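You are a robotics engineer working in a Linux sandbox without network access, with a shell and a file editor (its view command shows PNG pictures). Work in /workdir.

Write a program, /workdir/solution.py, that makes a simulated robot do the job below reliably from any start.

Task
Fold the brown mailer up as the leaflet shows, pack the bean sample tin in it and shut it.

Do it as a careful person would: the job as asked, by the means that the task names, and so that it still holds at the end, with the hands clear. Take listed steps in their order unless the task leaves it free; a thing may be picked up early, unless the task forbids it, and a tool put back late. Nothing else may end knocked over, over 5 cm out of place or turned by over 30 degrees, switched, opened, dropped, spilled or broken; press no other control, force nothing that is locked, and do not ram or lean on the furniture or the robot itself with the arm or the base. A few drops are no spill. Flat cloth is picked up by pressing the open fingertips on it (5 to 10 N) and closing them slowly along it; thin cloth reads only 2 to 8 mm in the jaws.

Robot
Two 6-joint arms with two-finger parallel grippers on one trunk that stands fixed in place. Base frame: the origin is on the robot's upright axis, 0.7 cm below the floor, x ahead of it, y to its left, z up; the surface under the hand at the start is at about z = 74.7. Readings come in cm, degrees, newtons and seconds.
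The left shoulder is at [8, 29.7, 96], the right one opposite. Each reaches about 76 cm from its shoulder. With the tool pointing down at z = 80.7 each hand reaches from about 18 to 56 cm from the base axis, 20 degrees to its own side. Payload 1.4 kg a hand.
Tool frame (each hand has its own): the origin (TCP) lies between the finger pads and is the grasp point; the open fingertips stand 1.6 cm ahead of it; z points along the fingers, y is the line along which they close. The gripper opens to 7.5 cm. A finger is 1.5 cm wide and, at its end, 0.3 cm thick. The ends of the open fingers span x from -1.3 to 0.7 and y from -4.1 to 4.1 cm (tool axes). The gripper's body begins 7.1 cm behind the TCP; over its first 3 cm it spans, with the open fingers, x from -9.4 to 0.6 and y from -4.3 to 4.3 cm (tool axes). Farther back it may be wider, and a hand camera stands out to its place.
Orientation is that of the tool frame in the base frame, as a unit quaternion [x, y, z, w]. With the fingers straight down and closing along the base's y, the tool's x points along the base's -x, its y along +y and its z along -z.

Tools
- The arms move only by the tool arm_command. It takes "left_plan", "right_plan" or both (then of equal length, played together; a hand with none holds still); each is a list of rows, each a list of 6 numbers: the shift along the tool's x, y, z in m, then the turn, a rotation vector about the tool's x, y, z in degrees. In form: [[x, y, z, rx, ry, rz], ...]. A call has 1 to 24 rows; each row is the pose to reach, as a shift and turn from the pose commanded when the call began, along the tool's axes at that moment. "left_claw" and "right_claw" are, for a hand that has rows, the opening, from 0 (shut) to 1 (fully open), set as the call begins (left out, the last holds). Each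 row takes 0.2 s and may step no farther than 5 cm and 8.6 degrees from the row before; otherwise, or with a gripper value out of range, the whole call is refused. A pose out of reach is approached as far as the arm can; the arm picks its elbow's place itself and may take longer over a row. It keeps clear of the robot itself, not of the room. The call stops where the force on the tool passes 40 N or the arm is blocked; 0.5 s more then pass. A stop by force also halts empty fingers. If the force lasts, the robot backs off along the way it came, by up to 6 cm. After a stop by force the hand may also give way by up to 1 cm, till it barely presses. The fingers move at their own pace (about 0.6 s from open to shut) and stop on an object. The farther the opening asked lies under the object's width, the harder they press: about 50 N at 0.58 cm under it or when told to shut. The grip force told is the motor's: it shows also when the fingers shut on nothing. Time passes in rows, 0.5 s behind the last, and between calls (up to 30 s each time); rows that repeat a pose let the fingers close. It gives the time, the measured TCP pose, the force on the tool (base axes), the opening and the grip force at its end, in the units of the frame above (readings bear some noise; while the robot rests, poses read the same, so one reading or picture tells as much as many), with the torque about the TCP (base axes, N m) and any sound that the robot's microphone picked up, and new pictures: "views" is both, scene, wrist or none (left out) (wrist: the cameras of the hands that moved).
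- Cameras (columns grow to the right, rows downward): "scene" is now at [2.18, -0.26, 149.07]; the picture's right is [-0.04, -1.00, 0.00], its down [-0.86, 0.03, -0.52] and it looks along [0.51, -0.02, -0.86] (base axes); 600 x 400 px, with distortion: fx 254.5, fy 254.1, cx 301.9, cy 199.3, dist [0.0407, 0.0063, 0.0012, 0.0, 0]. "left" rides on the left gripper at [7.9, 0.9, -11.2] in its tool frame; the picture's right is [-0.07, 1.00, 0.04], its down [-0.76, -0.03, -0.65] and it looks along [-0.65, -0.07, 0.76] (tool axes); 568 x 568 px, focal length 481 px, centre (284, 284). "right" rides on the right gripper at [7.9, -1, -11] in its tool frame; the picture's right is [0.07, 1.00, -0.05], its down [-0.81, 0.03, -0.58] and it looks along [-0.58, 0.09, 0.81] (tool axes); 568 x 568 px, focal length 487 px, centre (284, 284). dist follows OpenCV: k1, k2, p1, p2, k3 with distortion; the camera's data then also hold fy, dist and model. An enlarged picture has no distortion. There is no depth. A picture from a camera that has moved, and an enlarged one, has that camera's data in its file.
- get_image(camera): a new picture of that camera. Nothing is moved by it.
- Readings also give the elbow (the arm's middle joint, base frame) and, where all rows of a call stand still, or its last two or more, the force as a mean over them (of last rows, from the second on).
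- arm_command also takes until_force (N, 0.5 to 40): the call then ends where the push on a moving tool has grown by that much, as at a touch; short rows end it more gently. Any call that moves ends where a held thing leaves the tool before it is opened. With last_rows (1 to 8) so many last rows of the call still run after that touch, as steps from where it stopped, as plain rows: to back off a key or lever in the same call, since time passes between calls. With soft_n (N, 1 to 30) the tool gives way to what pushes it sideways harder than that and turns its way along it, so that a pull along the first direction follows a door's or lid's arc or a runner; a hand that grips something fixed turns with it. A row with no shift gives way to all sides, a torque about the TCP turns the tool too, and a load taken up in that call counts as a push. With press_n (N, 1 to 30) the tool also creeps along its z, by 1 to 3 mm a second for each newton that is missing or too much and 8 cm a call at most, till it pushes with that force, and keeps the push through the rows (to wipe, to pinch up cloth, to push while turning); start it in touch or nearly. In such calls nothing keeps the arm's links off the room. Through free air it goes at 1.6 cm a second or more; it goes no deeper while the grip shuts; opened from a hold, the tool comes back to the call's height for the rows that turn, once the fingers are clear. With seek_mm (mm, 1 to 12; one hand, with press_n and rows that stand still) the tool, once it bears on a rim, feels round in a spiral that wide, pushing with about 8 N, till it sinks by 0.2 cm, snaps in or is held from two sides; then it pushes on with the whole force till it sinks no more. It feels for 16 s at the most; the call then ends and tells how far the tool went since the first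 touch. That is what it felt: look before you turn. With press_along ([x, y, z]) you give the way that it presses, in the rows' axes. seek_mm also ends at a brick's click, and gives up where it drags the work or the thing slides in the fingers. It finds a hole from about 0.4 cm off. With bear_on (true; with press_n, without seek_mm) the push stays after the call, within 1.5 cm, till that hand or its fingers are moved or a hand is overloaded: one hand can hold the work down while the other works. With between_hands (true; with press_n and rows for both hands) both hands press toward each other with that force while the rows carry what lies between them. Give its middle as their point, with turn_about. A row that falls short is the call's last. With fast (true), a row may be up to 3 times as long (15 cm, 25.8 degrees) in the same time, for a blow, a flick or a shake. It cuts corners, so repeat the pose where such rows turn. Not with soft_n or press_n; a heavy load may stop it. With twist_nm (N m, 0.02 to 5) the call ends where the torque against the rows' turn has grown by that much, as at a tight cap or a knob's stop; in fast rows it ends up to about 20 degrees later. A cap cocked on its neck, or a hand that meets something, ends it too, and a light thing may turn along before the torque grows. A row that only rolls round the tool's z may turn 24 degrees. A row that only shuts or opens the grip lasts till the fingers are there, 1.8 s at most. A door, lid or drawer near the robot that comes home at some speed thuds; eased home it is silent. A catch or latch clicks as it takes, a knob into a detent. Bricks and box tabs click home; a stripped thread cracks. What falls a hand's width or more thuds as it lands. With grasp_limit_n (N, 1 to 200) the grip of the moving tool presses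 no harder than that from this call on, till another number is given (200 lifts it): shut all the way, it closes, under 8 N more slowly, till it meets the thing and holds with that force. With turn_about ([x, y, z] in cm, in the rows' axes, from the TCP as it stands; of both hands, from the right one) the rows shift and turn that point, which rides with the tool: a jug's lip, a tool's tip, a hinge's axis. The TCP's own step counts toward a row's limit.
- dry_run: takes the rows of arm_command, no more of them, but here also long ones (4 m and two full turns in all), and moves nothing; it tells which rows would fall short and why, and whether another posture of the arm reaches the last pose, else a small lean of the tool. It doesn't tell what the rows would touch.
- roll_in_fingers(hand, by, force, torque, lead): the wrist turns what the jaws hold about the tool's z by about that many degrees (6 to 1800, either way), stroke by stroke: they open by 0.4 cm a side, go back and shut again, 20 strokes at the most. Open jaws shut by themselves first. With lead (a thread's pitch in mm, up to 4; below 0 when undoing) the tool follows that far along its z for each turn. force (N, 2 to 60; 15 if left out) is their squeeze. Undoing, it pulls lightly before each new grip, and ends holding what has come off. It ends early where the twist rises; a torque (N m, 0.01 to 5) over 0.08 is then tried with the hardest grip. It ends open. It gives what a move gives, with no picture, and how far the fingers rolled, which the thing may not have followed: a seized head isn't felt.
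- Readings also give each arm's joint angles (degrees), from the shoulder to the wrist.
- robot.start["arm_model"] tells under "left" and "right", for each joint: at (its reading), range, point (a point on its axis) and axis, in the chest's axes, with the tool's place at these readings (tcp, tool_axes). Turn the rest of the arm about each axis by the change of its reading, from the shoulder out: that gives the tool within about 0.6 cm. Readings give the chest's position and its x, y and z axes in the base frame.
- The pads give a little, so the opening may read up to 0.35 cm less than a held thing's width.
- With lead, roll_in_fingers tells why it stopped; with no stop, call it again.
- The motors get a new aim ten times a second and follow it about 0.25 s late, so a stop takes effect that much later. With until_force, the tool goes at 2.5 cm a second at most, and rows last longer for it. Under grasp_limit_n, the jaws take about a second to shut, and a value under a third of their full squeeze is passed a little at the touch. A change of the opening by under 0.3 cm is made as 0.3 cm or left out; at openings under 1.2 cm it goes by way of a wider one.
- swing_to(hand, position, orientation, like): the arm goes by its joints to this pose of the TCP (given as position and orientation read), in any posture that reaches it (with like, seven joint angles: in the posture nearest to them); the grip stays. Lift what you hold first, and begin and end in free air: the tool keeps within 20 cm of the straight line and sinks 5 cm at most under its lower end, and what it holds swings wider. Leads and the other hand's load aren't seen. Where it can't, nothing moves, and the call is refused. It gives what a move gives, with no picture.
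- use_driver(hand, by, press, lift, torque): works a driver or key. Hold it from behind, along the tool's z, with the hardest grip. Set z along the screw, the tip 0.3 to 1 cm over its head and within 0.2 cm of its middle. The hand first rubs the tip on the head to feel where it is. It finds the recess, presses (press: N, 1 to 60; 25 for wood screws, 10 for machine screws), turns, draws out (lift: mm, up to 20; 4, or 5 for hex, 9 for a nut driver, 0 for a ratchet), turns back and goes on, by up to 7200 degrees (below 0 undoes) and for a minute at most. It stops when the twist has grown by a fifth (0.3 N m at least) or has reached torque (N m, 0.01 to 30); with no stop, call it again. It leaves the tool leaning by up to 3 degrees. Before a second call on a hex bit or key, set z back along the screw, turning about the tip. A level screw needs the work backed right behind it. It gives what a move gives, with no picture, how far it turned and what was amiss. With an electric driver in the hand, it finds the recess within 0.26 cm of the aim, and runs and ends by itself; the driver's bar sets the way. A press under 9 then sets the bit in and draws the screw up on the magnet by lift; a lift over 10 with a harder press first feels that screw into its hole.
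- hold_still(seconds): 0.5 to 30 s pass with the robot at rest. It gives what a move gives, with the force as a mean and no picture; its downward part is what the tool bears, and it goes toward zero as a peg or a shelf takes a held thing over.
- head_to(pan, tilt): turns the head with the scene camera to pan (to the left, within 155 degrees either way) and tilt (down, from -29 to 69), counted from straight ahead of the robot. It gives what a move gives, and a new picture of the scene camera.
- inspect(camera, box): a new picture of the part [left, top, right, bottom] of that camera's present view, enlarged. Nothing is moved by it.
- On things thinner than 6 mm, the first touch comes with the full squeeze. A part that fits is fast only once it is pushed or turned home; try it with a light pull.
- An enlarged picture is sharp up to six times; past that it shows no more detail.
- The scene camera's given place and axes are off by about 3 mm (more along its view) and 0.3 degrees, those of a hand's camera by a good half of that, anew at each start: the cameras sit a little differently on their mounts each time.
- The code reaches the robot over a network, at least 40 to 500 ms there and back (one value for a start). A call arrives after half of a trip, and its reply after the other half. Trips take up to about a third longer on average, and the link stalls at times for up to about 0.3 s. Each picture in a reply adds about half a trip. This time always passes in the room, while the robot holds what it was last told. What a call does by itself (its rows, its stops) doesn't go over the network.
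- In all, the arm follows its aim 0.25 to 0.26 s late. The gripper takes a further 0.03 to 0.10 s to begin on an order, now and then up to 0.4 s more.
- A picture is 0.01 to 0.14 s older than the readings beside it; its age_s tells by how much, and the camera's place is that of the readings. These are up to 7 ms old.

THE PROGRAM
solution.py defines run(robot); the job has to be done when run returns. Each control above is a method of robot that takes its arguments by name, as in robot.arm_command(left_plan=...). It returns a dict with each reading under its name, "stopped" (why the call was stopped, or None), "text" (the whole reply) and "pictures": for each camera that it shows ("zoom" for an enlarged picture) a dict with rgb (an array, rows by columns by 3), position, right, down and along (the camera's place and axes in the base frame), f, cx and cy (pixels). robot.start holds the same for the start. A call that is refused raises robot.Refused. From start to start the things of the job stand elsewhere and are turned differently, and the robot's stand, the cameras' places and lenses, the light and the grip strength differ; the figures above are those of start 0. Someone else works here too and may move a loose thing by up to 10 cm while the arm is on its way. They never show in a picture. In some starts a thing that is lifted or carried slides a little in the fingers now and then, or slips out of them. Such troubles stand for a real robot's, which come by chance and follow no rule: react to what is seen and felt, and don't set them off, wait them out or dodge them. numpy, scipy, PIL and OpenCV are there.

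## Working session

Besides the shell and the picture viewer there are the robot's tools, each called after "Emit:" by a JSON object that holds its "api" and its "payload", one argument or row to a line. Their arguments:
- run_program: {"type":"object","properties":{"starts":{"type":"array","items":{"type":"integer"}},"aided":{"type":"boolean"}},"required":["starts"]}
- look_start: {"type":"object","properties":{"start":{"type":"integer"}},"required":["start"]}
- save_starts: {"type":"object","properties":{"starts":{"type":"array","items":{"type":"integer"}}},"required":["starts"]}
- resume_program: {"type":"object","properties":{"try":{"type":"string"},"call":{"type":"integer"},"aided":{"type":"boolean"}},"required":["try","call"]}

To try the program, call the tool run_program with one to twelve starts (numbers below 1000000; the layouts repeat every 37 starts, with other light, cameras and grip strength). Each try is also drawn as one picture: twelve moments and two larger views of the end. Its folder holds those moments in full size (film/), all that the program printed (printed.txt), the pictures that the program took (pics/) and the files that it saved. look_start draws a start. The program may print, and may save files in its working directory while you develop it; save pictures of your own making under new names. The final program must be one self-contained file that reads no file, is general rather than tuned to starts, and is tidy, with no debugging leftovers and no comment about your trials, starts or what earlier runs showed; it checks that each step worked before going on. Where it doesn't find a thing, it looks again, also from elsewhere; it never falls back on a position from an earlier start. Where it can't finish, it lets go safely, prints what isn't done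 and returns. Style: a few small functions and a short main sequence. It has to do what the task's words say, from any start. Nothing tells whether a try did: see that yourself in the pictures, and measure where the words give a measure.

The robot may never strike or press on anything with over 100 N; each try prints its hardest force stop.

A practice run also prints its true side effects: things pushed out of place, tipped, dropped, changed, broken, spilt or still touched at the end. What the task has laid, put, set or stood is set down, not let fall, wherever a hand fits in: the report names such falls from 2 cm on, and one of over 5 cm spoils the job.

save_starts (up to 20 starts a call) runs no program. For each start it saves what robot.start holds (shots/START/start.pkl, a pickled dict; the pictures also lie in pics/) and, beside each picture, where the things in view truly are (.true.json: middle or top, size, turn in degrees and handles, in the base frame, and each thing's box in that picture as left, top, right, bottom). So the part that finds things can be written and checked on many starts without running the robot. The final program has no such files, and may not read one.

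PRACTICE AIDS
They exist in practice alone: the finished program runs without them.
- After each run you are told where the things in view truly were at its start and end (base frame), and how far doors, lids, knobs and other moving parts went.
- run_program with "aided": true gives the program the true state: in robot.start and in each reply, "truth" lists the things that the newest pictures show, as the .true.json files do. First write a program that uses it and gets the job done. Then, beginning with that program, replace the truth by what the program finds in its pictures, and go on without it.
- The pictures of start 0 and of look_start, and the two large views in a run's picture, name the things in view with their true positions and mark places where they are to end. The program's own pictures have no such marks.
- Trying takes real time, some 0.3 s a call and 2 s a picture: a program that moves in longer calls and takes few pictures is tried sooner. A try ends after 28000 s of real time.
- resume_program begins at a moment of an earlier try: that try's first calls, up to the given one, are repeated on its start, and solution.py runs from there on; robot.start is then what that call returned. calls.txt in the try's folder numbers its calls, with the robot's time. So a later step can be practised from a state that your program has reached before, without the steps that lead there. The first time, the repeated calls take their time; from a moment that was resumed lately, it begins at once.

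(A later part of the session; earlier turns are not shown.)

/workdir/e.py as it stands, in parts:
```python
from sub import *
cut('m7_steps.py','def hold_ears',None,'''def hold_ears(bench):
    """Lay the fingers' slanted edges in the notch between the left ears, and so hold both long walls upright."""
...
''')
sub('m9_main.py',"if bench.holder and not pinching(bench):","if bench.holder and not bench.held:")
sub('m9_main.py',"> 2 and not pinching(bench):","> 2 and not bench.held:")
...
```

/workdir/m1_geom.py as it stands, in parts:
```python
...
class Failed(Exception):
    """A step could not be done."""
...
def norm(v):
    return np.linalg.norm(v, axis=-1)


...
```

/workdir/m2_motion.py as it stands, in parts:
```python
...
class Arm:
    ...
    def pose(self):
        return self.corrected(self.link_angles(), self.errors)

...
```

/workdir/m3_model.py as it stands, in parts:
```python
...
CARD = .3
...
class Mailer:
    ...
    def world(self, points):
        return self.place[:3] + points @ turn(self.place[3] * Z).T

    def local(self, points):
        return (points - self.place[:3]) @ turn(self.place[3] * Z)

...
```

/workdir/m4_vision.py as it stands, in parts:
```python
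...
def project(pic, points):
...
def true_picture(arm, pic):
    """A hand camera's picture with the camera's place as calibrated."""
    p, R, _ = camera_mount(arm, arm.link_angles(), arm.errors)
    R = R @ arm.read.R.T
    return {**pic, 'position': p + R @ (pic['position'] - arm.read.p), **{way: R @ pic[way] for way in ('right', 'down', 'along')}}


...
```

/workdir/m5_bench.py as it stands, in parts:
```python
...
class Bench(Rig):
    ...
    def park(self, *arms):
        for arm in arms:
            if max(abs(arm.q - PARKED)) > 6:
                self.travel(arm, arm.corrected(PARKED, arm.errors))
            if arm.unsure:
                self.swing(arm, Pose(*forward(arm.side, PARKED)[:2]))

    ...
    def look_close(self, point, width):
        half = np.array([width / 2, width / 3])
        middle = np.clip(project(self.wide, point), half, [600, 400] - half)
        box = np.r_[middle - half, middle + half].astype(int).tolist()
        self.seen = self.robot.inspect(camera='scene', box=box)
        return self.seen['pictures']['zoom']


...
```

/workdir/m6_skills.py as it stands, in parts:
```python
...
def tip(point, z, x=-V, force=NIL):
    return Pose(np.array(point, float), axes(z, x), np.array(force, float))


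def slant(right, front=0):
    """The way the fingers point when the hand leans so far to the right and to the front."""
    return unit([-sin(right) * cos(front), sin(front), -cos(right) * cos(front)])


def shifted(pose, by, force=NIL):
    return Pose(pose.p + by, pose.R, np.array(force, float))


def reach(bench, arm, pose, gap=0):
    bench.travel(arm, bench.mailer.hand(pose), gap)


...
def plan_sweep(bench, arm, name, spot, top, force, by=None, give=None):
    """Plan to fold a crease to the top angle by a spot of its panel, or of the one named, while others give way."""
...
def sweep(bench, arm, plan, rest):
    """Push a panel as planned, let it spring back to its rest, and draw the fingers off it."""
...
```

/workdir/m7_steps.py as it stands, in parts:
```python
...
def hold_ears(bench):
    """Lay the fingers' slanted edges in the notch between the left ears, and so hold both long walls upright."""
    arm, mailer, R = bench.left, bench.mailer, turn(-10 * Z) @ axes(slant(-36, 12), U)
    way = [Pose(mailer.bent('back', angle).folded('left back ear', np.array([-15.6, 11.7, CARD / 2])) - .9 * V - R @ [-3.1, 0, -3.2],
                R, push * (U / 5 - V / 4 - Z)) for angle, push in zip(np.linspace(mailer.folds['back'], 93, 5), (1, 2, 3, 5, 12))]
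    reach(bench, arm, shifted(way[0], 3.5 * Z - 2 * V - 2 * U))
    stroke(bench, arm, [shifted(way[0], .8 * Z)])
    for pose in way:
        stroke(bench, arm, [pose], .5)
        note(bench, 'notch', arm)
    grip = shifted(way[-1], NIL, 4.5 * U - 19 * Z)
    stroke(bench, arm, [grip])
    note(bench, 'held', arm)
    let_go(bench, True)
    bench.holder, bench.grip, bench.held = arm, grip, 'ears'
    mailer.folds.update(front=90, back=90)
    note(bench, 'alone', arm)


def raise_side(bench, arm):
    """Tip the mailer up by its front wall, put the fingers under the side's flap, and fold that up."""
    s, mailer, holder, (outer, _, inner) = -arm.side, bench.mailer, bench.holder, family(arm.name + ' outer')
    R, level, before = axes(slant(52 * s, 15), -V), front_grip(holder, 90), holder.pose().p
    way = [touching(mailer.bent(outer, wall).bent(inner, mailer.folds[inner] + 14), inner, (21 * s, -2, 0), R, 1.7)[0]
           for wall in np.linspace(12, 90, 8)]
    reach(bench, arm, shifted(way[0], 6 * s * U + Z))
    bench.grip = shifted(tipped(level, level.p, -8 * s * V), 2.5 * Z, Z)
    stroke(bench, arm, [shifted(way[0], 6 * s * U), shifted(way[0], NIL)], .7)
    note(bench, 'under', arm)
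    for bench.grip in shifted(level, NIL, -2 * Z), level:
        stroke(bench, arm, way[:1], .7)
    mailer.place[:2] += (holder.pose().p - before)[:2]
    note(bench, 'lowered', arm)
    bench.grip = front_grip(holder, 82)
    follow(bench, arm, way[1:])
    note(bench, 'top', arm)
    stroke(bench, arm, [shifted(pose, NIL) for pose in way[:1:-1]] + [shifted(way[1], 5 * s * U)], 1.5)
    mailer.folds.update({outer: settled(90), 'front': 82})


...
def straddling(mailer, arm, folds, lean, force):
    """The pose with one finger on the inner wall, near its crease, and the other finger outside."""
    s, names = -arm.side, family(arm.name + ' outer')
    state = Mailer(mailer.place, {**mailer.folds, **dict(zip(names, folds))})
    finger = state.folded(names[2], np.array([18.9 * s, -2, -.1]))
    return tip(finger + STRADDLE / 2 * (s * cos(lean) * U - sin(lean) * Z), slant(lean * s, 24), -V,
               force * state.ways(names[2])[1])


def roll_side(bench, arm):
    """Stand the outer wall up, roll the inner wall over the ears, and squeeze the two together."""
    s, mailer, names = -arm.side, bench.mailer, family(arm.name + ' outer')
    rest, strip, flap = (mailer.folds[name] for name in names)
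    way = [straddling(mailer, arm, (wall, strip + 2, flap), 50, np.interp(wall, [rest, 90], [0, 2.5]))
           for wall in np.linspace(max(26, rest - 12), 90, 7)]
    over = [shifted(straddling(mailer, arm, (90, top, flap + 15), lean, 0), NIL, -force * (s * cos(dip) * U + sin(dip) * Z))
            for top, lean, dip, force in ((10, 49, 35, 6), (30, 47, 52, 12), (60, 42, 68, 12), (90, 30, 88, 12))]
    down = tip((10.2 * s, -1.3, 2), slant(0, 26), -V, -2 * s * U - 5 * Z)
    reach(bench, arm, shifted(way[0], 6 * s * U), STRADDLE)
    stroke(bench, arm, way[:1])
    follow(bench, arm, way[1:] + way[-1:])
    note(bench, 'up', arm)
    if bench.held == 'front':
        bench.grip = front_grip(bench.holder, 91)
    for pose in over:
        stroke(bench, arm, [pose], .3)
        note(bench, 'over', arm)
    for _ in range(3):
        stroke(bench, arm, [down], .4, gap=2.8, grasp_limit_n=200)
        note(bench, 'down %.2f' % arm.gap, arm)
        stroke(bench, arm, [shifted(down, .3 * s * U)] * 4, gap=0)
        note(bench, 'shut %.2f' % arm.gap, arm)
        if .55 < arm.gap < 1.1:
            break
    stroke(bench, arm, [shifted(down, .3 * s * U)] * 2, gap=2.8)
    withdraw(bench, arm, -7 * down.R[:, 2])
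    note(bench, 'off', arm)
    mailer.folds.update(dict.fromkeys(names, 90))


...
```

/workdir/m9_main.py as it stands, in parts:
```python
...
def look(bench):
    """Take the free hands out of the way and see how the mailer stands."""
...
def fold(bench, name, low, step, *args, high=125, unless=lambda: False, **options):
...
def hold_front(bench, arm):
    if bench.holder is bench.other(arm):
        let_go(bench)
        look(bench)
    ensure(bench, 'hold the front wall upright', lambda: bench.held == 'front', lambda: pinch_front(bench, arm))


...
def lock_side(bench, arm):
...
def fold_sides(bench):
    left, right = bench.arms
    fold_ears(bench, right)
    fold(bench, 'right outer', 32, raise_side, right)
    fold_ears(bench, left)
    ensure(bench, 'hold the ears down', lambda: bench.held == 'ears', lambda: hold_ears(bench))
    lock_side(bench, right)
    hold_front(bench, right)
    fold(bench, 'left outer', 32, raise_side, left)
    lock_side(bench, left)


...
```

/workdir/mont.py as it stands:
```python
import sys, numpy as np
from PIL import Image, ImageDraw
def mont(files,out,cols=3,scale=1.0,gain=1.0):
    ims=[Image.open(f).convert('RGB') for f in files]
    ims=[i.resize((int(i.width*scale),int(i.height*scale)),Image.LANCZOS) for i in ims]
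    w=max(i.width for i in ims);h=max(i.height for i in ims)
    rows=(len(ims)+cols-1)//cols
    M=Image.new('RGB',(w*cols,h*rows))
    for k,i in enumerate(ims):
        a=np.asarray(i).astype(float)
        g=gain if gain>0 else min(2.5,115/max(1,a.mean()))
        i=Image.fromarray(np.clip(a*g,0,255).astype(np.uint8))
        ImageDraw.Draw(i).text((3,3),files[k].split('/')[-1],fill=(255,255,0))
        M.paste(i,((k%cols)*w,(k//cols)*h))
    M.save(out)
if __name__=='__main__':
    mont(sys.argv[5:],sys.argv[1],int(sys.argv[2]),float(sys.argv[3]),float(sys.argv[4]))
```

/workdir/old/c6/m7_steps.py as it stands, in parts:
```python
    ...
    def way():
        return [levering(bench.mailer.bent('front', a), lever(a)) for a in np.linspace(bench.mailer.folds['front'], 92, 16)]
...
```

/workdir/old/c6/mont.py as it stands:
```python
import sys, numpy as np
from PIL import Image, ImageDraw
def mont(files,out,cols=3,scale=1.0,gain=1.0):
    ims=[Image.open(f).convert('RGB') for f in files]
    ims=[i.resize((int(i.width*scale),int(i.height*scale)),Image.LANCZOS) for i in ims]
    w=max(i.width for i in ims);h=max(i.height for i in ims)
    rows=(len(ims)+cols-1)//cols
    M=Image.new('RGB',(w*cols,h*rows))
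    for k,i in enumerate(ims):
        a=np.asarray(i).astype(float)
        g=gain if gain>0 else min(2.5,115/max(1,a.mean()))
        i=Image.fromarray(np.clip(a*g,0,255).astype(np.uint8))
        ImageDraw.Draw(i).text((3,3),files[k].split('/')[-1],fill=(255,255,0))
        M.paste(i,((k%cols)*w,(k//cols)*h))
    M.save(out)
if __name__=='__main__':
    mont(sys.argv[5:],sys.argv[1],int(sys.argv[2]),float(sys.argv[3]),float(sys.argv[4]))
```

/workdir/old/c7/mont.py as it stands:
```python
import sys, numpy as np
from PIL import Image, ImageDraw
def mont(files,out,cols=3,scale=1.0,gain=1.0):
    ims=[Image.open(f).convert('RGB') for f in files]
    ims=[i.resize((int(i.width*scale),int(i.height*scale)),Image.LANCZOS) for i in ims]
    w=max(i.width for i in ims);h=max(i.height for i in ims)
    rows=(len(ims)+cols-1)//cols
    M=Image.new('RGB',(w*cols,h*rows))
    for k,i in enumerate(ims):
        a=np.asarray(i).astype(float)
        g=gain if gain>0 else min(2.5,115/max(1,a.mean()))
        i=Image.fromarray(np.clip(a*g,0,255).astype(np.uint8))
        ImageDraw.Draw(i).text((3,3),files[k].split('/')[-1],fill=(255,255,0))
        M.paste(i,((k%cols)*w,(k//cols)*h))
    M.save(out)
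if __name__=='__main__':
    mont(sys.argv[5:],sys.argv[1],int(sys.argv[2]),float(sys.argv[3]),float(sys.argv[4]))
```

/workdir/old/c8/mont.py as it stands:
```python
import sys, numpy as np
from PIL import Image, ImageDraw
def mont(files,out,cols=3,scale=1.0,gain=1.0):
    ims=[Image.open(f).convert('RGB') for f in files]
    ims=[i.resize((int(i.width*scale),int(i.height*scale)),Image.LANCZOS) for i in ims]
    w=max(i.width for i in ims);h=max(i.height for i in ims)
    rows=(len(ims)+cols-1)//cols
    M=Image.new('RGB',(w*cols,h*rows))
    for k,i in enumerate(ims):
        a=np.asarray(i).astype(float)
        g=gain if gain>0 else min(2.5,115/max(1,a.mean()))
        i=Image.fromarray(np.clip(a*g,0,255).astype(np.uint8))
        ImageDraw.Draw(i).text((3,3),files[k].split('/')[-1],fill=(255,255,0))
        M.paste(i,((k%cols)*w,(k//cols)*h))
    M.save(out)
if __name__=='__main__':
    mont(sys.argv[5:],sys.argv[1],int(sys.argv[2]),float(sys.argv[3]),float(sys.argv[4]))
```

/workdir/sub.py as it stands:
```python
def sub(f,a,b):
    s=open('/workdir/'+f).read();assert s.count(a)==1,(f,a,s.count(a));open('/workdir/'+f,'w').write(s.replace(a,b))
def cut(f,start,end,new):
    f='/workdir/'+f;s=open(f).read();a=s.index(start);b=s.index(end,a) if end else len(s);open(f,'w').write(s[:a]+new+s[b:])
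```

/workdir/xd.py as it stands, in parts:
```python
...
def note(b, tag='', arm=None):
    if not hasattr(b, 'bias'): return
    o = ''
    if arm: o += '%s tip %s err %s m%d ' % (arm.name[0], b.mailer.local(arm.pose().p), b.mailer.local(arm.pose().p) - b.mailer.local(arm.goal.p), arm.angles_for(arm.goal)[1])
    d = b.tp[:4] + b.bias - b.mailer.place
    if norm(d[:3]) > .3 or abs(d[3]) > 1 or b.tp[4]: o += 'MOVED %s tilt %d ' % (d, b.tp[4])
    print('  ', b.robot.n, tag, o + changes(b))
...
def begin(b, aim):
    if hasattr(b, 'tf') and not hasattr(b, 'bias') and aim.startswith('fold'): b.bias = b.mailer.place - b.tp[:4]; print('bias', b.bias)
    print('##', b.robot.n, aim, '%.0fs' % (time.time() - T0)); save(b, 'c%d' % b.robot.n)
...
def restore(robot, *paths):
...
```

Emit:
{"api": "resume_program", "payload": {
  "try": "071_start13",
  "call": 279,
  "aided": true
}}

```text
start 13: the program ran to its end; ended at 1210 s after 189 calls; force stops 0; side effects: none; picture: runs/075_start13/film.png
truly, at the start (base frame, cm): brown mailer middle [37.8, 7.5, 74.4], turned -59.0 degrees; bean sample tin middle [61.8, -21.2, 75.9], turned -91.0 degrees; brown mailer inside top [38.2, 7.7, 74.5], turned -59.0 degrees; brown mailer left outer wall middle [30.6, 19.5, 74.4], turned to 0.0 degrees (shut 90.0, open 0.0); brown mailer left front ear middle [22.6, 14.1, 74.4], turned to -0.0 degrees (shut 90.0, open 0.0); brown mailer left wall top middle [28.8, 22.5, 74.4], turned to 0.0 degrees (shut 90.0, open 0.0); brown mailer front wall middle [29.4, 2.5, 74.4], turned to 0.0 degrees (shut 90.0, open 0.0); brown mailer left inner wall middle [27.0, 25.4, 74.4], turned to 0.0 degrees (shut 90.0, open 0.0); brown mailer left back ear middle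 [39.1, 24.0, 74.4], turned to 0.0 degrees (shut 90.0, open 0.0); brown mailer back wall middle [46.2, 12.6, 74.4], turned to -0.0 degrees (shut 90.0, open 0.0); brown mailer right outer wall middle [45.1, -4.5, 74.4], turned to 0.0 degrees (shut 90.0, open 0.0); brown mailer left lid wing middle [48.4, 28.0, 74.4], turned to 0.0 degrees (shut 90.0, open 0.0); brown mailer right front ear middle [36.5, -9.0, 74.4], turned to -0.0 degrees (shut 90.0, open 0.0); brown mailer lid middle [54.5, 17.5, 74.4], turned to -0.0 degrees (shut 90.0, open 0.0); brown mailer right back ear middle [53.1, 1.0, 74.4], turned to 0.0 degrees (shut 90.0, open 0.0); brown mailer right wall top middle [46.9, -7.5, 74.4], turned to 0.0 degrees (shut 90.0, open 0.0)
truly, at the end (base frame, cm): brown mailer middle [41.5, 8.6, 74.4], turned -91.0 degrees; brown mailer inside top [41.9, 8.5, 74.5], turned -91.0 degrees
truly, parts that move: brown mailer left outer wall turns from 90 (shut) to 0 (open) degrees: 0 at the start, 0 to 3.9 on the way, 0 at the end; brown mailer left front ear turns from 90 (shut) to 0 (open) degrees: -0 at the start, -0 to 167.1 on the way, 91.6 at the end; brown mailer left wall top turns from 90 (shut) to 0 (open) degrees: 0 at the start, 0 to 1.4 on the way, 1 at the end; brown mailer front wall turns from 90 (shut) to 0 (open) degrees: 0 at the start, 0 to 90.1 on the way, 42.6 at the end; brown mailer left inner wall turns from 90 (shut) to 0 (open) degrees: 0 at the start, 0 to 1.1 on the way, 1 at the end; brown mailer left back ear turns from 90 (shut) to 0 (open) degrees: 0 at the start, -1.3 to 170.2 on the way, 93.4 at the end; brown mailer back wall turns from 90 (shut) to 0 (open) degrees: -0 at the start, -0 to 92 on the way, 68.8 at the end; brown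 mailer right outer wall turns from 90 (shut) to 0 (open) degrees: 0 at the start, -0.1 to 89.5 on the way, 12.9 at the end
Trying to hold the front wall upright: the front wall is not in the fingers
Trying to hold the front wall upright: the front wall is not in the fingers
Trying to hold the front wall upright: the front wall is not in the fingers
EXC Failed('could not hold the front wall upright') [('main', 1771), ('fold_sides', 1638), ('hold_front', 1609), ('ensure', 1562)]
END 826s
```

```bash
cd /workdir; W=150 ./ft 075 13 | grep -v ' plan '
```

```text
from 071_start13/c279 .17089867499170475
## 279 hold the front wall upright 0s
 283 around l tip [-6.7 -9 2.2] err [0 -.1 .1] m24 
 284 pinched .21 l tip [-6.4 -7.6 3.3] err [.4 .6 .7] m25 MOVED [.7 -.2 .3 .3] tilt 2 front=56 back=68 
 285 upright l tip [-6.4 -6.4 3.2] err [.4 .3 .2] m51 MOVED [.6 -.2 0 .5] front=89 
 LOOK 0 moved [.6 -.2 .5] 
## 286 right back ear 26s
 303 top r tip [7 6.5 2.6] err [.3 -.2 -.4] m38 back=56 RbackE=161 
 LOOK 1 moved [0 0 0] RbackE=90 
## 306 right front ear 135s
 323 top r tip [6.8 -4.9 3.2] err [0 .2 .1] m27 RfrontE=161 
 LOOK 2 moved [0 0 0] RfrontE=91 
## 327 right outer 245s
 329 under r tip [21.4 -2.1 1.3] err [0 -.1 .1] m34 MOVED [.3 .1 2.2 -0] tilt 9 front=82 Louter=3 
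 331 lowered r tip [21.3 -2 1.2] err [.1 .2 0] m34 front=89 Router=12 Rtop=7 Rinner=6 
 338 top r tip [10.4 -1.9 10.2] err [.1 .1 -.1] m40 front=81 Router=90 
 LOOK 3 moved [.2 0 .3] Router=43 Rtop=1 Rinner=1 
 LOOK 4 moved [-.1 -.1 -.5] front=52 
## 347 hold the front wall upright 345s
 351 around r tip [6.7 -8.2 2.7] err [-.1 .1 .1] m35 
 352 pinched .21 r tip [6.2 -7.2 3.3] err [-.6 .4 .5] m36 MOVED [.5 .3 .1 -.7] tilt 1 front=68 Louter=0 
 353 upright r tip [6.1 -6.2 3.2] err [-.7 .4 .2] m57 MOVED [.6 .3 0 -.9] front=89 
 LOOK 5 moved [.6 .3 -.9] 
## 354 left back ear 366s
 372 top l tip [-6.9 7.3 2.7] err [-.2 .1 -.1] m51 back=53 LbackE=170 
 LOOK 6 moved [0 0 .2] LbackE=94 
## 375 left front ear 476s
 389 top l tip [-7 -5 3.1] err [-.2 0 -0] m25 LfrontE=162 
 LOOK 7 moved [0 0 .1] LfrontE=92 
## 393 hold the ears down 582s
 397 notch l tip [-5.6 3.7 6.8] err [.2 -.5 .3] m21 back=60 
 398 notch l tip [-5.8 1.8 5.7] err [0 -1.1 -.4] m21 back=76 
 399 notch l tip [-6.1 .5 4.7] err [-.3 -1.3 -1] m20 back=89 LbackE=90 
 400 notch l tip [-6.2 -.3 4] err [-.4 -1 -.9] m19 back=92 
 401 notch l tip [-5.8 -.5 3.8] err [0 -.4 -.3] m19 LfrontE=95 
 402 held l tip [-5.8 -.5 3.8] err [0 -.4 -.3] m19 
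 405 alone l tip [-5.8 -.5 3.7] err [0 -.4 -.4] m19 LbackE=93 
 LOOK 8 moved [0 0 -.1] 
## 408 roll 652s
 417 up r tip [13.1 -1.6 6.6] err [.8 .4 -0] m36 MOVED [.1 .1 .6 .1] tilt 3 Router=81 Rtop=-11 Rinner=-13 Louter=4 
 418 over r tip [12.9 -1.6 6.8] err [1.1 .4 .2] m36 MOVED [.1 .1 .7 .1] tilt 4 
 >> the left forearm leant on something, up to 11 N
 419 over r tip [11.1 -4 5.1] err [-.2 -2 -1.3] m36 MOVED [-.3 2.7 0 -9.8] front=52 Router=76 Rtop=-6 Rinner=-6 Louter=1 LbackE=98 LfrontE=92 
 >> the left forearm leant on something, up to 12 N
 420 over r tip [11.6 -5.3 3.3] err [.8 -3.3 -2.5] m37 MOVED [-.3 2.7 0 -9.8] Router=66 Rtop=1 Rinner=1 
 >> the left forearm leant on something, up to 11 N
 421 over r tip [13.8 -6.6 1.2] err [3 -4.6 -4.1] m41 MOVED [-.3 2.7 0 -9.8] Router=64 
 >> the left forearm leant on something, up to 19 N
 422 down 2.81 r tip [10 -2.6 1.5] err [-.2 -1.3 -.5] m55 MOVED [0 8 0 -3] back=73 Router=69 Rtop=7 Rinner=7 LbackE=108 LfrontE=126 
 423 shut .00 r tip [10.5 -1.8 1.7] err [0 -.5 -.3] m55 MOVED [-.1 8 0 -3.2] 
 424 down 2.79 r tip [9.7 -1.7 1.6] err [-.5 -.4 -.4] m55 MOVED [-.1 8 0 -3.2] 
 425 shut .00 r tip [10.2 -1.6 1.7] err [-.3 -.3 -.3] m55 MOVED [-.1 8 0 -3.2] 
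 426 down 2.79 r tip [9.9 -1.8 1.7] err [-.3 -.5 -.3] m55 MOVED [-.1 8 0 -3.2] Router=72 
 427 shut .00 r tip [10.4 -1.7 1.7] err [-.1 -.4 -.3] m55 MOVED [-.1 8 0 -3.2] Router=68 
 429 off r tip [10.8 -4.7 7.9] err [.3 .1 -.1] m53 MOVED [-.1 8 0 -3.2] Router=62 Rtop=5 
 432 seat r tip [13.1 -2 4.6] err [2.7 -2 -2] m47 MOVED [-.1 8 0 -3] Router=0 Rinner=75 
 LOOK 9 moved [-.1 8 -3] Router=13 Rtop=10 Rinner=36 
 LOOK 10 moved [0 0 .4] front=49 back=69 LbackE=93 LfrontE=92 
## 440 hold the front wall upright 762s
 444 around r tip [7.1 -6.7 3.1] err [.3 0 .1] m60 front=44 
 445 pinched .00 r tip [6.9 -6.6 3.1] err [.1 .1 .1] m60 
Trying to hold the front wall upright: the front wall is not in the fingers
 LOOK 11 moved [0 0 -.4] 
## 449 hold the front wall upright 782s
 453 around r tip [6.9 -6.7 3.1] err [.1 0 .1] m60 
 454 pinched .00 r tip [6.7 -6.5 3] err [0 .1 0] m60 
Trying to hold the front wall upright: the front wall is not in the fingers
 LOOK 12 moved [0 0 .1] 
## 458 hold the front wall upright 803s
 462 around r tip [6.9 -6.7 3] err [.1 0 -0] m60 
 463 pinched .00 r tip [6.7 -6.6 3] err [-.1 0 -0] m60 
Trying to hold the front wall upright: the front wall is not in the fingers
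 LOOK 13 moved [0 0 0] 
```

```bash
cd /workdir && T=1 W=150 ./ft 075 13 '408 roll' ' up r'; ls runs/075_start13/pics/*zoom.png | tail -8 | head -4; python3 mont.py /tmp/m.png 2 1 1.3 $(ls runs/075_start13/pics/*zoom.png | tail -7 | head -2)
```

```text
## 408 roll 652s
 411 ~ x[0 0 0] r tip [18.5 -2 3.6] err [0 0 -0] m38 Router=46 
 412 ~ x[.1 .3 -0] r tip [17.4 -2.3 4.7] err [-.1 -.3 .1] m37 Router=53 
 413 ~ x[.3 .5 -.1] r tip [16.1 -2.2 5.5] err [-.2 -.2 .1] m37 Router=62 
 414 ~ x[.2 .7 -0] r tip [15.2 -2.2 6] err [.1 -.2 -.1] m36 Router=70 
 415 ~ x[-.4 .7 .4] r tip [14.5 -2.1 5.9] err [.7 -.1 -.5] m36 Router=78 Rtop=-7 Rinner=-9 
 416 ~ x[-1.4 .4 .7] r tip [13.4 -1.7 6.4] err [1.1 .3 -.3] m36 MOVED [.1 .1 .5 .1] tilt 3 Router=80 Rtop=-10 Rinner=-12 
 417 ~ x[-2.1 .1 .7] r tip [13.1 -1.6 6.6] err [.8 .4 -0] m36 MOVED [.1 .1 .6 .1] tilt 3 Router=81 Rtop=-11 Rinner=-13 Louter=4 
 417 up r tip [13.1 -1.6 6.6] err [.8 .4 -0] m36 MOVED [.1 .1 .6 .1] tilt 3 Router=81 Rtop=-11 Rinner=-13 Louter=4 
runs/075_start13/pics/429_zoom.png
runs/075_start13/pics/448_zoom.png
runs/075_start13/pics/464_zoom.png
runs/075_start13/pics/493_zoom.png
```

View /tmp/m.png

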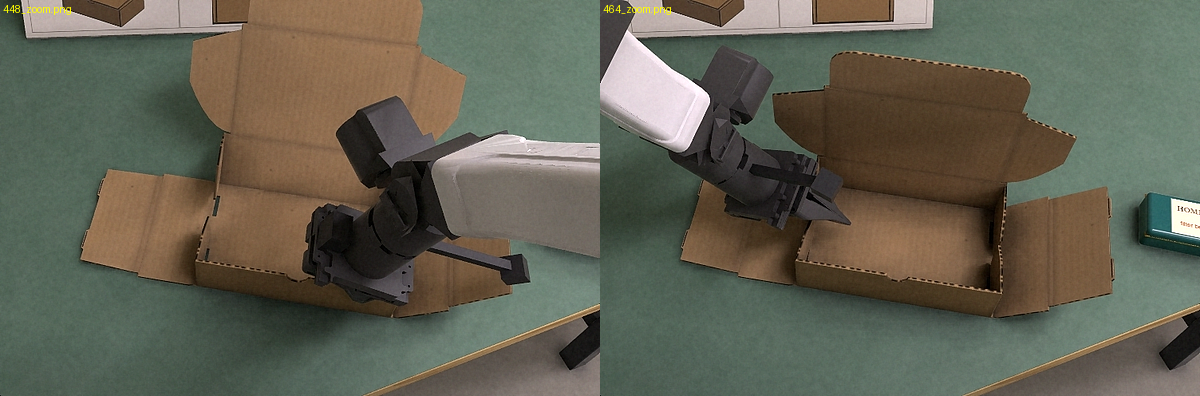

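```bash
cd /workdir
python3 - <<'EOF'
from sub import *
sub('m7_steps.py','def raise_side(bench, arm):','''def lean_lid(bench):
    """Bend the lid back a little, so that its wings are out of the inner walls' way."""
    sweep(bench, bench.right, plan_sweep(bench, bench.right, 'lid', (1, 24.5, CARD), -25, 2.4), -9)


def raise_side(bench, arm):''')
sub('m9_main.py',"    lock_side(bench, right)\n","    fold(bench, 'lid', -30, lean_lid, high=-4)\n    lock_side(bench, right)\n")
sub('m7_steps.py',"""        note(bench, 'over', arm)
""","""        note(bench, 'over', arm)
        if norm(mailer.local(arm.pose().p) - pose.p) > 2.3:
            raise Failed('the finger slid off the inner wall')
""")
EOF
cat > x7.py <<'EOF'
def main(robot):
    bench=b=restore(robot,'075_start13/c408');left,right=b.arms
    fold(bench, 'lid', -30, lean_lid, high=-4)
    lock_side(bench, right)
    if not b.clicks: return
    hold_front(bench, right)
    fold(bench, 'left outer', 32, raise_side, left)
    lock_side(bench, left);begin(b,'box')
EOF
./mk x7.py
```

```text
(no output)
```

Emit:
{"api": "resume_program", "payload": {
  "try": "075_start13",
  "call": 408,
  "aided": true
}}

```text
start 13: the program ran to its end; ended at 1101 s after 28 calls; force stops 1, the hardest at 42 N; side effects: roast box right roll is still touched; roast box right inner is still touched; roast box left back ear is still touched; picture: runs/076_start13/film.png
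truly, at the start (base frame, cm): brown mailer middle [37.8, 7.5, 74.4], turned -59.0 degrees; bean sample tin middle [61.8, -21.2, 75.9], turned -91.0 degrees; brown mailer inside top [38.2, 7.7, 74.5], turned -59.0 degrees; brown mailer left outer wall middle [30.6, 19.5, 74.4], turned to 0.0 degrees (shut 90.0, open 0.0); brown mailer left front ear middle [22.6, 14.1, 74.4], turned to -0.0 degrees (shut 90.0, open 0.0); brown mailer left wall top middle [28.8, 22.5, 74.4], turned to 0.0 degrees (shut 90.0, open 0.0); brown mailer front wall middle [29.4, 2.5, 74.4], turned to 0.0 degrees (shut 90.0, open 0.0); brown mailer left inner wall middle [27.0, 25.4, 74.4], turned to 0.0 degrees (shut 90.0, open 0.0); brown mailer left back ear middle [39.1, 24.0, 74.4], turned to 0.0 degrees (shut 90.0, open 0.0); brown mailer back wall middle [46.2, 12.6, 74.4], turned to -0.0 degrees (shut 90.0, open 0.0); brown mailer right outer wall middle [45.1, -4.5, 74.4], turned to 0.0 degrees (shut 90.0, open 0.0); brown mailer left lid wing middle [48.4, 28.0, 74.4], turned to 0.0 degrees (shut 90.0, open 0.0); brown mailer right front ear middle [36.5, -9.0, 74.4], turned to -0.0 degrees (shut 90.0, open 0.0); brown mailer lid middle [54.5, 17.5, 74.4], turned to -0.0 degrees (shut 90.0, open 0.0); brown mailer right back ear middle [53.1, 1.0, 74.4], turned to 0.0 degrees (shut 90.0, open 0.0); brown mailer right wall top middle [46.9, -7.5, 74.4], turned to 0.0 degrees (shut 90.0, open 0.0)
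truly, at the end (base frame, cm): brown mailer middle [41.7, 0.9, 74.4], turned -88.0 degrees; bean sample tin middle [49.9, -32.1, 75.9], turned -92.0 degrees; brown mailer inside top [42.1, 0.9, 74.5], turned -88.0 degrees; brown mailer right wall top middle [42.1, -9.9, 81.0], turned to 6.4 degrees (shut 90.0, open 0.0); brown mailer right inner wall middle [42.0, -9.4, 84.4], turned to 1.5 degrees (shut 90.0, open 0.0); brown mailer right front ear middle [35.9, -9.7, 78.6], turned to 91.4 degrees (shut 90.0, open 0.0); brown mailer left back ear middle [45.0, 11.2, 77.3], turned to 94.6 degrees (shut 90.0, open 0.0); brown mailer right outer wall middle [42.1, -10.0, 77.6], turned to 90.2 degrees (shut 90.0, open 0.0); brown mailer left front ear middle [35.2, 11.1, 78.6], turned to 91.6 degrees (shut 90.0, open 0.0); brown mailer right back ear middle [45.6, -9.5, 77.3], turned to 89.8 degrees (shut 90.0, open 0.0); brown mailer left outer wall middle [41.3, 14.9, 74.4], turned to 0.1 degrees (shut 90.0, open 0.0); brown mailer back wall middle [48.3, 1.1, 77.5], turned to 91.4 degrees (shut 90.0, open 0.0); brown mailer front wall middle [33.2, 0.6, 76.9], turned to 52.2 degrees (shut 90.0, open 0.0); brown mailer right lid wing middle [49.7, -10.9, 87.2], turned to -1.4 degrees (shut 90.0, open 0.0); brown mailer left wall top middle [41.1, 18.3, 74.4], turned to 1.1 degrees (shut 90.0, open 0.0); brown mailer left lid wing middle [48.8, 13.2, 87.3], turned to 0.2 degrees (shut 90.0, open 0.0)
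truly, parts that move: brown mailer left outer wall turns from 90 (shut) to 0 (open) degrees: 0 at the start, 0 to 3.2 on the way, 0.1 at the end; brown mailer left front ear turns from 90 (shut) to 0 (open) degrees: -0 at the start, -0 to 167.1 on the way, 91.6 at the end; brown mailer left wall top turns from 90 (shut) to 0 (open) degrees: 0 at the start, 0 to 1.4 on the way, 1.1 at the end; brown mailer front wall turns from 90 (shut) to 0 (open) degrees: 0 at the start, 0 to 90.1 on the way, 52.2 at the end; brown mailer left inner wall turns from 90 (shut) to 0 (open) degrees: 0 at the start, 0 to 1.1 on the way, 1 at the end; brown mailer left back ear turns from 90 (shut) to 0 (open) degrees: 0 at the start, -1.3 to 170.2 on the way, 94.6 at the end; brown mailer back wall turns from 90 (shut) to 0 (open) degrees: -0 at the start, -0 to 92 on the way, 91.4 at the end; brown mailer right outer wall turns from 90 (shut) to 0 (open) degrees: 0 at the start, 0 to 90.5 on the way, 90.2 at the end
EXC Failed('the right hand was stopped') [('main', 1780), ('lock_side', 1628), ('roll_side', 1409), ('stroke', 901)]
END 676s
```

```bash
cd /workdir; W=150 ./ft 076 13
```

```text
from 075_start13/c408 .08181540550352531
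## 408 lid 588s
 plan lid [.2 .1 .1 .1] [(60, 60, -60), (60, 60, -60), (60, 60, -60), (60, 60, -60)]
 416 top r tip [1 10.7 17.2] err [0 0 -0] m28 lid=-26 
 LOOK 0 moved [0 0 0] lid=-11 
## 420 roll 634s
 430 up r tip [12.4 -1.8 6.6] err [.1 .2 -0] m36 Router=90 Rtop=4 
 431 over r tip [12 -2.1 6.4] err [.2 -.1 -.2] m36 Rtop=10 Rinner=6 
 432 over r tip [12.3 -2.3 5.5] err [1 -.3 -.9] m36 Rinner=2 Rwing=-1 
 433 over r tip [12.4 -2.2 5.6] err [1.6 -.2 -.2] m37 
 434 over r tip [12.7 -2.2 6] err [1.8 -.2 .7] m41 
 >> stopped in row 6 (right hand): the force on the tool passed its limit at 42 N (the readings are from after the stop); the commande
```

```bash
cd /workdir && python3 - <<'EOF'
from sub import *
sub('m7_steps.py',"(1, 24.5, CARD), -25, 2.4), -9)","(1, 24.5, CARD), -22, 2.4), -9)")
sub('m7_steps.py',"18.9 * s, -2, -.1","19.7 * s, -2, -.1")
sub('m7_steps.py',"(90, top, flap + 15)","(90, top, flap + 10)")
sub('m7_steps.py',"((10, 49, 35, 6), (30, 47, 52, 12), (60, 42, 68, 12), (90, 30, 88, 12))","((8, 50, 22, 5), (22, 48, 36, 8), (45, 45, 56, 8.5), (70, 38, 74, 9), (92, 28, 85, 9.5))")
sub('m7_steps.py',"down = tip((10.2 * s, -1.3, 2), slant(0, 26), -V, -2 * s * U - 5 * Z)","down = tip((9.8 * s, -1.3, 2), slant(0, 26), -V, -3 * Z)")
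sub('m7_steps.py',"[down], .4, gap=2.8,","[down], .4, gap=3.6,")
sub('m7_steps.py',"[shifted(down, .3 * s * U)] * 4, gap=0","[shifted(down, .7 * s * U)] * 4, gap=0")
sub('m7_steps.py',"[shifted(down, .3 * s * U)] * 2, gap=2.8","[shifted(down, .7 * s * U)] * 2, gap=2.8")
sub('x7.py',"075_start13/c408","076_start13/c420")
EOF
./mk x7.py
```

```text
(no output)
```

Emit:
{"api": "resume_program", "payload": {
  "try": "076_start13",
  "call": 420,
  "aided": true
}}

```text
start 13: the program ran to its end; ended at 1137 s after 31 calls; force stops 0; side effects: roast box left back ear is still touched; picture: runs/077_start13/film.png
truly, at the start (base frame, cm): brown mailer middle [37.8, 7.5, 74.4], turned -59.0 degrees; bean sample tin middle [61.8, -21.2, 75.9], turned -91.0 degrees; brown mailer inside top [38.2, 7.7, 74.5], turned -59.0 degrees; brown mailer left outer wall middle [30.6, 19.5, 74.4], turned to 0.0 degrees (shut 90.0, open 0.0); brown mailer left front ear middle [22.6, 14.1, 74.4], turned to -0.0 degrees (shut 90.0, open 0.0); brown mailer left wall top middle [28.8, 22.5, 74.4], turned to 0.0 degrees (shut 90.0, open 0.0); brown mailer front wall middle [29.4, 2.5, 74.4], turned to 0.0 degrees (shut 90.0, open 0.0); brown mailer left inner wall middle [27.0, 25.4, 74.4], turned to 0.0 degrees (shut 90.0, open 0.0); brown mailer left back ear middle [39.1, 24.0, 74.4], turned to 0.0 degrees (shut 90.0, open 0.0); brown mailer back wall middle [46.2, 12.6, 74.4], turned to -0.0 degrees (shut 90.0, open 0.0); brown mailer right outer wall middle [45.1, -4.5, 74.4], turned to 0.0 degrees (shut 90.0, open 0.0); brown mailer left lid wing middle [48.4, 28.0, 74.4], turned to 0.0 degrees (shut 90.0, open 0.0); brown mailer right front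 ear middle [36.5, -9.0, 74.4], turned to -0.0 degrees (shut 90.0, open 0.0); brown mailer lid middle [54.5, 17.5, 74.4], turned to -0.0 degrees (shut 90.0, open 0.0); brown mailer right back ear middle [53.1, 1.0, 74.4], turned to 0.0 degrees (shut 90.0, open 0.0); brown mailer right wall top middle [46.9, -7.5, 74.4], turned to 0.0 degrees (shut 90.0, open 0.0)
truly, at the end (base frame, cm): brown mailer middle [41.6, 0.7, 74.4], turned -88.0 degrees; bean sample tin middle [49.9, -32.1, 75.9], turned -92.0 degrees; brown mailer inside top [42.0, 0.7, 74.5], turned -88.0 degrees; brown mailer left front ear middle [36.8, 11.0, 78.0], turned to 91.5 degrees (shut 90.0, open 0.0); brown mailer left back ear middle [44.9, 11.1, 77.3], turned to 94.9 degrees (shut 90.0, open 0.0); brown mailer left outer wall middle [41.2, 14.7, 74.4], turned to 0.3 degrees (shut 90.0, open 0.0); brown mailer front wall middle [34.2, 0.5, 77.4], turned to 75.8 degrees (shut 90.0, open 0.0); brown mailer back wall middle [48.2, 0.9, 77.5], turned to 92.0 degrees (shut 90.0, open 0.0); brown mailer left wall top middle [41.1, 18.2, 74.4], turned to 1.1 degrees (shut 90.0, open 0.0); brown mailer left lid wing middle [48.7, 13.0, 87.3], turned to 0.2 degrees (shut 90.0, open 0.0); brown mailer lid middle [49.0, 1.0, 87.1], turned to -10.6 degrees (shut 90.0, open 0.0); brown mailer right inner wall middle [41.9, -7.2, 80.2], turned to 79.6 degrees (shut 90.0, open 0.0); brown mailer left inner wall middle [40.9, 21.6, 74.6], turned to 1.0 degrees (shut 90.0, open 0.0); brown mailer right front ear middle [37.5, -10.0, 78.0], turned to 88.6 degrees (shut 90.0, open 0.0); brown mailer right wall top middle [42.0, -10.3, 81.0], turned to 33.0 degrees (shut 90.0, open 0.0); brown mailer right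 outer wall middle [42.0, -10.3, 77.5], turned to 86.6 degrees (shut 90.0, open 0.0)
truly, parts that move: brown mailer left outer wall turns from 90 (shut) to 0 (open) degrees: 0 at the start, 0 to 0.3 on the way, 0.3 at the end; brown mailer left front ear turns from 90 (shut) to 0 (open) degrees: -0 at the start, -0 to 96.4 on the way, 91.5 at the end; brown mailer left wall top turns from 90 (shut) to 0 (open) degrees: 0 at the start, 0 to 1.1 on the way, 1.1 at the end; brown mailer front wall turns from 90 (shut) to 0 (open) degrees: 0 at the start, 0 to 89.9 on the way, 75.8 at the end; brown mailer left inner wall turns from 90 (shut) to 0 (open) degrees: 0 at the start, 0 to 1.1 on the way, 1 at the end; brown mailer left back ear turns from 90 (shut) to 0 (open) degrees: 0 at the start, 0 to 95.3 on the way, 94.9 at the end; brown mailer back wall turns from 90 (shut) to 0 (open) degrees: -0 at the start, -0 to 92 on the way, 92 at the end; brown mailer right outer wall turns from 90 (shut) to 0 (open) degrees: 0 at the start, 0 to 91.1 on the way, 86.6 at the end
END 138s
```

```bash
cd /workdir; W=150 ./ft 077 13
```

```text
from 076_start13/c420 .22727444723688256
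## 420 roll 41s
 430 up r tip [12.5 -1.7 7.4] err [.2 .3 -0] m36 Router=87 Rtop=6 Rinner=5 
 431 over r tip [11.7 -2.2 7.1] err [0 -.2 -.3] m36 Router=90 Rtop=11 Rinner=9 
 432 over r tip [11 -2.2 7] err [-.2 -.2 -.2] m36 Rtop=24 Rinner=13 Rwing=-1 
 433 over r tip [10.3 -2.2 6.4] err [-.1 -.2 -.3] m37 Rtop=47 
 434 over r tip [10.2 -2.1 6.2] err [.2 -.1 .3] m39 front=75 Rtop=56 Rinner=17 RfrontE=99 LfrontE=92 
 435 over r tip [10.3 -2.2 5.8] err [.2 -.2 .6] m43 Rtop=49 Rinner=44 RbackE=105 
 436 down 3.78 r tip [9 -1.4 5] err [-.8 -.1 3] m56 Rtop=32 Rinner=88 RbackE=116 RfrontE=94 
 437 shut 2.37 r tip [9.8 -1.2 5] err [-.7 .1 3] m55 Rtop=23 Rinner=112 RbackE=92 RfrontE=91 
 438 down 3.61 r tip [9.2 -.3 3.6] err [-.6 1 1.6] m56 front=78 Rtop=32 Rinner=108 
 439 shut 1.99 r tip [10 -.2 3.4] err [-.5 1.1 1.4] m55 Rtop=41 Rinner=118 
 440 down 3.61 r tip [9.2 -.8 2.2] err [-.6 .5 .2] m56 Rinner=108 
 441 shut .82 r tip [10.6 -.9 2] err [.1 .4 0] m55 front=82 Rtop=55 Rinner=124 LbackE=95 
 443 off r tip [9.8 -3.6 8.5] err [-.1 .3 .1] m54 Rtop=44 Rinner=112 
 446 seat r tip [10.6 -.4 6.4] err [.2 -.4 -.1] m47 Router=88 Rtop=48 Rinner=86 
 LOOK 0 moved [0 .1 -.2] front=76 Rtop=34 Rinner=82 
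```

```bash
cd /workdir && cat > x8.py <<'EOF'
def main(robot):
    bench=b=restore(robot,'076_start13/c420');L,R=b.arms
    reach(b,R,tip((3,0,6.5),slant(44),U),7.5)
    p=b.robot.get_image(camera='right')['pictures']['right'];c=project(true_picture(R,p),b.mailer.world(np.array([-10,0,5.])))
    b.robot.inspect(camera='right',box=[int(c[0]-130),int(c[1]-110),int(c[0]+130),int(c[1]+110)])
    b.park(R)
    reach(b,R,tip((8,-14,14),-U+.1*Z,-Z-.3*V),3)
    b.look_close(R.pose().p-5*R.pose().R[:,2]+4*Z,100)
EOF
./mk x8.py
```

```text
(no output)
```

Emit:
{"api": "resume_program", "payload": {
  "try": "076_start13",
  "call": 420,
  "aided": true
}}

```text
start 13: the program ran to its end; ended at 1106 s after 9 calls; force stops 0; side effects: roast box left front ear is still touched; roast box left back ear is still touched; picture: runs/078_start13/film.png
truly, at the start (base frame, cm): brown mailer middle [37.8, 7.5, 74.4], turned -59.0 degrees; bean sample tin middle [61.8, -21.2, 75.9], turned -91.0 degrees; brown mailer inside top [38.2, 7.7, 74.5], turned -59.0 degrees; brown mailer left outer wall middle [30.6, 19.5, 74.4], turned to 0.0 degrees (shut 90.0, open 0.0); brown mailer left front ear middle [22.6, 14.1, 74.4], turned to -0.0 degrees (shut 90.0, open 0.0); brown mailer left wall top middle [28.8, 22.5, 74.4], turned to 0.0 degrees (shut 90.0, open 0.0); brown mailer front wall middle [29.4, 2.5, 74.4], turned to 0.0 degrees (shut 90.0, open 0.0); brown mailer left inner wall middle [27.0, 25.4, 74.4], turned to 0.0 degrees (shut 90.0, open 0.0); brown mailer left back ear middle [39.1, 24.0, 74.4], turned to 0.0 degrees (shut 90.0, open 0.0); brown mailer back wall middle [46.2, 12.6, 74.4], turned to -0.0 degrees (shut 90.0, open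 0.0); brown mailer right outer wall middle [45.1, -4.5, 74.4], turned to 0.0 degrees (shut 90.0, open 0.0); brown mailer left lid wing middle [48.4, 28.0, 74.4], turned to 0.0 degrees (shut 90.0, open 0.0); brown mailer right front ear middle [36.5, -9.0, 74.4], turned to -0.0 degrees (shut 90.0, open 0.0); brown mailer lid middle [54.5, 17.5, 74.4], turned to -0.0 degrees (shut 90.0, open 0.0); brown mailer right back ear middle [53.1, 1.0, 74.4], turned to 0.0 degrees (shut 90.0, open 0.0); brown mailer right wall top middle [46.9, -7.5, 74.4], turned to 0.0 degrees (shut 90.0, open 0.0)
truly, at the end (base frame, cm): brown mailer middle [41.6, 0.6, 74.4], turned -88.0 degrees; brown mailer inside top [42.0, 0.6, 74.5], turned -88.0 degrees; brown mailer left front ear middle [37.6, 10.6, 77.4], turned to 96.4 degrees (shut 90.0, open 0.0); brown mailer left back ear middle [44.8, 11.0, 77.3], turned to 94.0 degrees (shut 90.0, open 0.0); brown mailer left outer wall middle [41.1, 14.6, 74.4], turned to 0.3 degrees (shut 90.0, open 0.0); brown mailer front wall middle [34.9, 0.4, 77.5], turned to 89.7 degrees (shut 90.0, open 0.0); brown mailer back wall middle [48.1, 0.8, 77.5], turned to 92.0 degrees (shut 90.0, open 0.0); brown mailer left wall top middle [41.0, 18.1, 74.4], turned to 1.1 degrees (shut 90.0, open 0.0); brown mailer left lid wing middle [48.6, 12.9, 87.3], turned to 0.2 degrees (shut 90.0, open 0.0); brown mailer lid middle [49.0, 0.9, 87.1], turned to -10.8 degrees (shut 90.0, open 0.0); brown mailer left inner wall middle [40.9, 21.5, 74.6], turned to 1.0 degrees (shut 90.0, open 0.0)
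truly, parts that move: brown mailer left outer wall turns from 90 (shut) to 0 (open) degrees: 0 at the start, 0 to 0.3 on the way, 0.3 at the end; brown mailer left front ear turns from 90 (shut) to 0 (open) degrees: -0 at the start, -0 to 96.4 on the way, 96.4 at the end; brown mailer left wall top turns from 90 (shut) to 0 (open) degrees: 0 at the start, 0 to 1.1 on the way, 1.1 at the end; brown mailer front wall turns from 90 (shut) to 0 (open) degrees: 0 at the start, 0 to 89.8 on the way, 89.7 at the end; brown mailer left inner wall turns from 90 (shut) to 0 (open) degrees: 0 at the start, 0 to 1.1 on the way, 1 at the end; brown mailer left back ear turns from 90 (shut) to 0 (open) degrees: 0 at the start, 0 to 94 on the way, 94 at the end; brown mailer back wall turns from 90 (shut) to 0 (open) degrees: -0 at the start, -0 to 92 on the way, 92 at the end; brown mailer right outer wall turns from 90 (shut) to 0 (open) degrees: 0 at the start, 0 to 41.6 on the way, 41.6 at the end
EXC Failed('the right hand finds no free way') [('main', 1783), ('reach', 887), ('travel', 784), ('route', 779)]
END 42s
```

```bash
cd /workdir && python3 mont.py /tmp/m.png 2 1 1.6 $(ls runs/078_start13/pics/*zoom.png | tail -2)
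```

```text
(no output)
```

View /tmp/m.png

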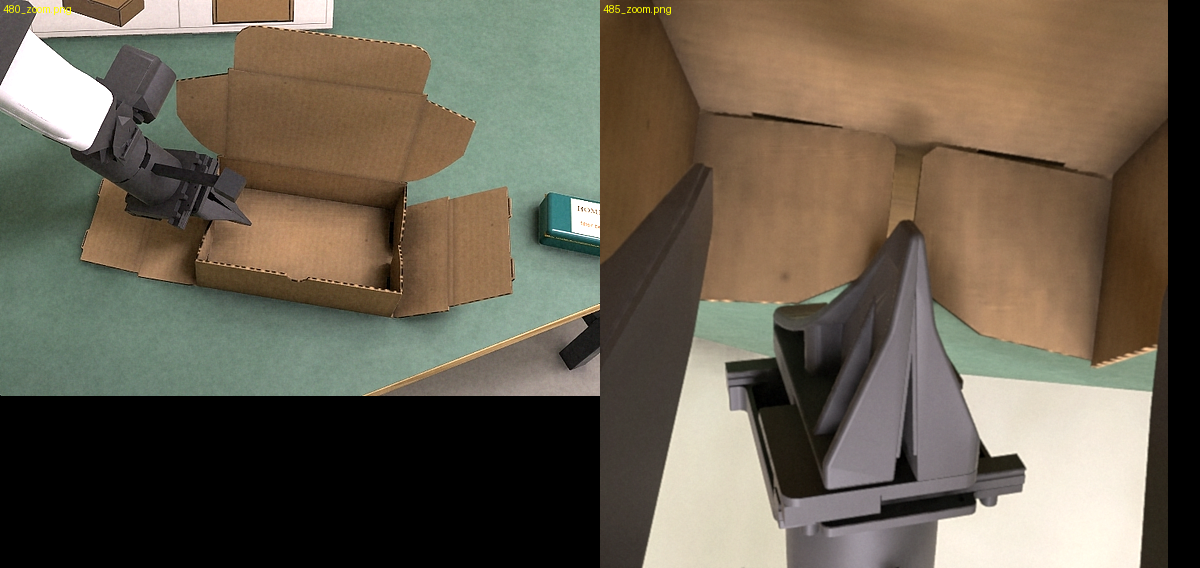

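```bash
cd /workdir && python3 - <<'EOF'
from sub import *
sub('m7_steps.py',"np.array([-15.6, 11.7, CARD / 2])) - .9 * V - R @ [-3.1, 0, -3.2]","np.array([-15.3, 11.9, CARD / 2])) - 1.7 * V - R @ [-3.1, 0, -3.2]")
sub('m7_steps.py',"3.5 * Z - 2 * V - 2 * U))","3.5 * Z - 2 * V - 2 * U), 1.7)")
sub('m7_steps.py',"4.5 * U - 19 * Z","4.5 * U - 22 * Z")
EOF
cat > x7.py <<'EOF'
def main(robot):
    bench=b=restore(robot,'075_start13/c393');left,right=b.arms
    hold_ears(b);look(b)
    fold(bench, 'lid', -30, lean_lid, high=-4)
    lock_side(bench, right)
    if not b.clicks: return
    hold_front(bench, right)
    fold(bench, 'left outer', 32, raise_side, left)
    lock_side(bench, left);begin(b,'box')
EOF
./mk x7.py
```

```text
(no output)
```

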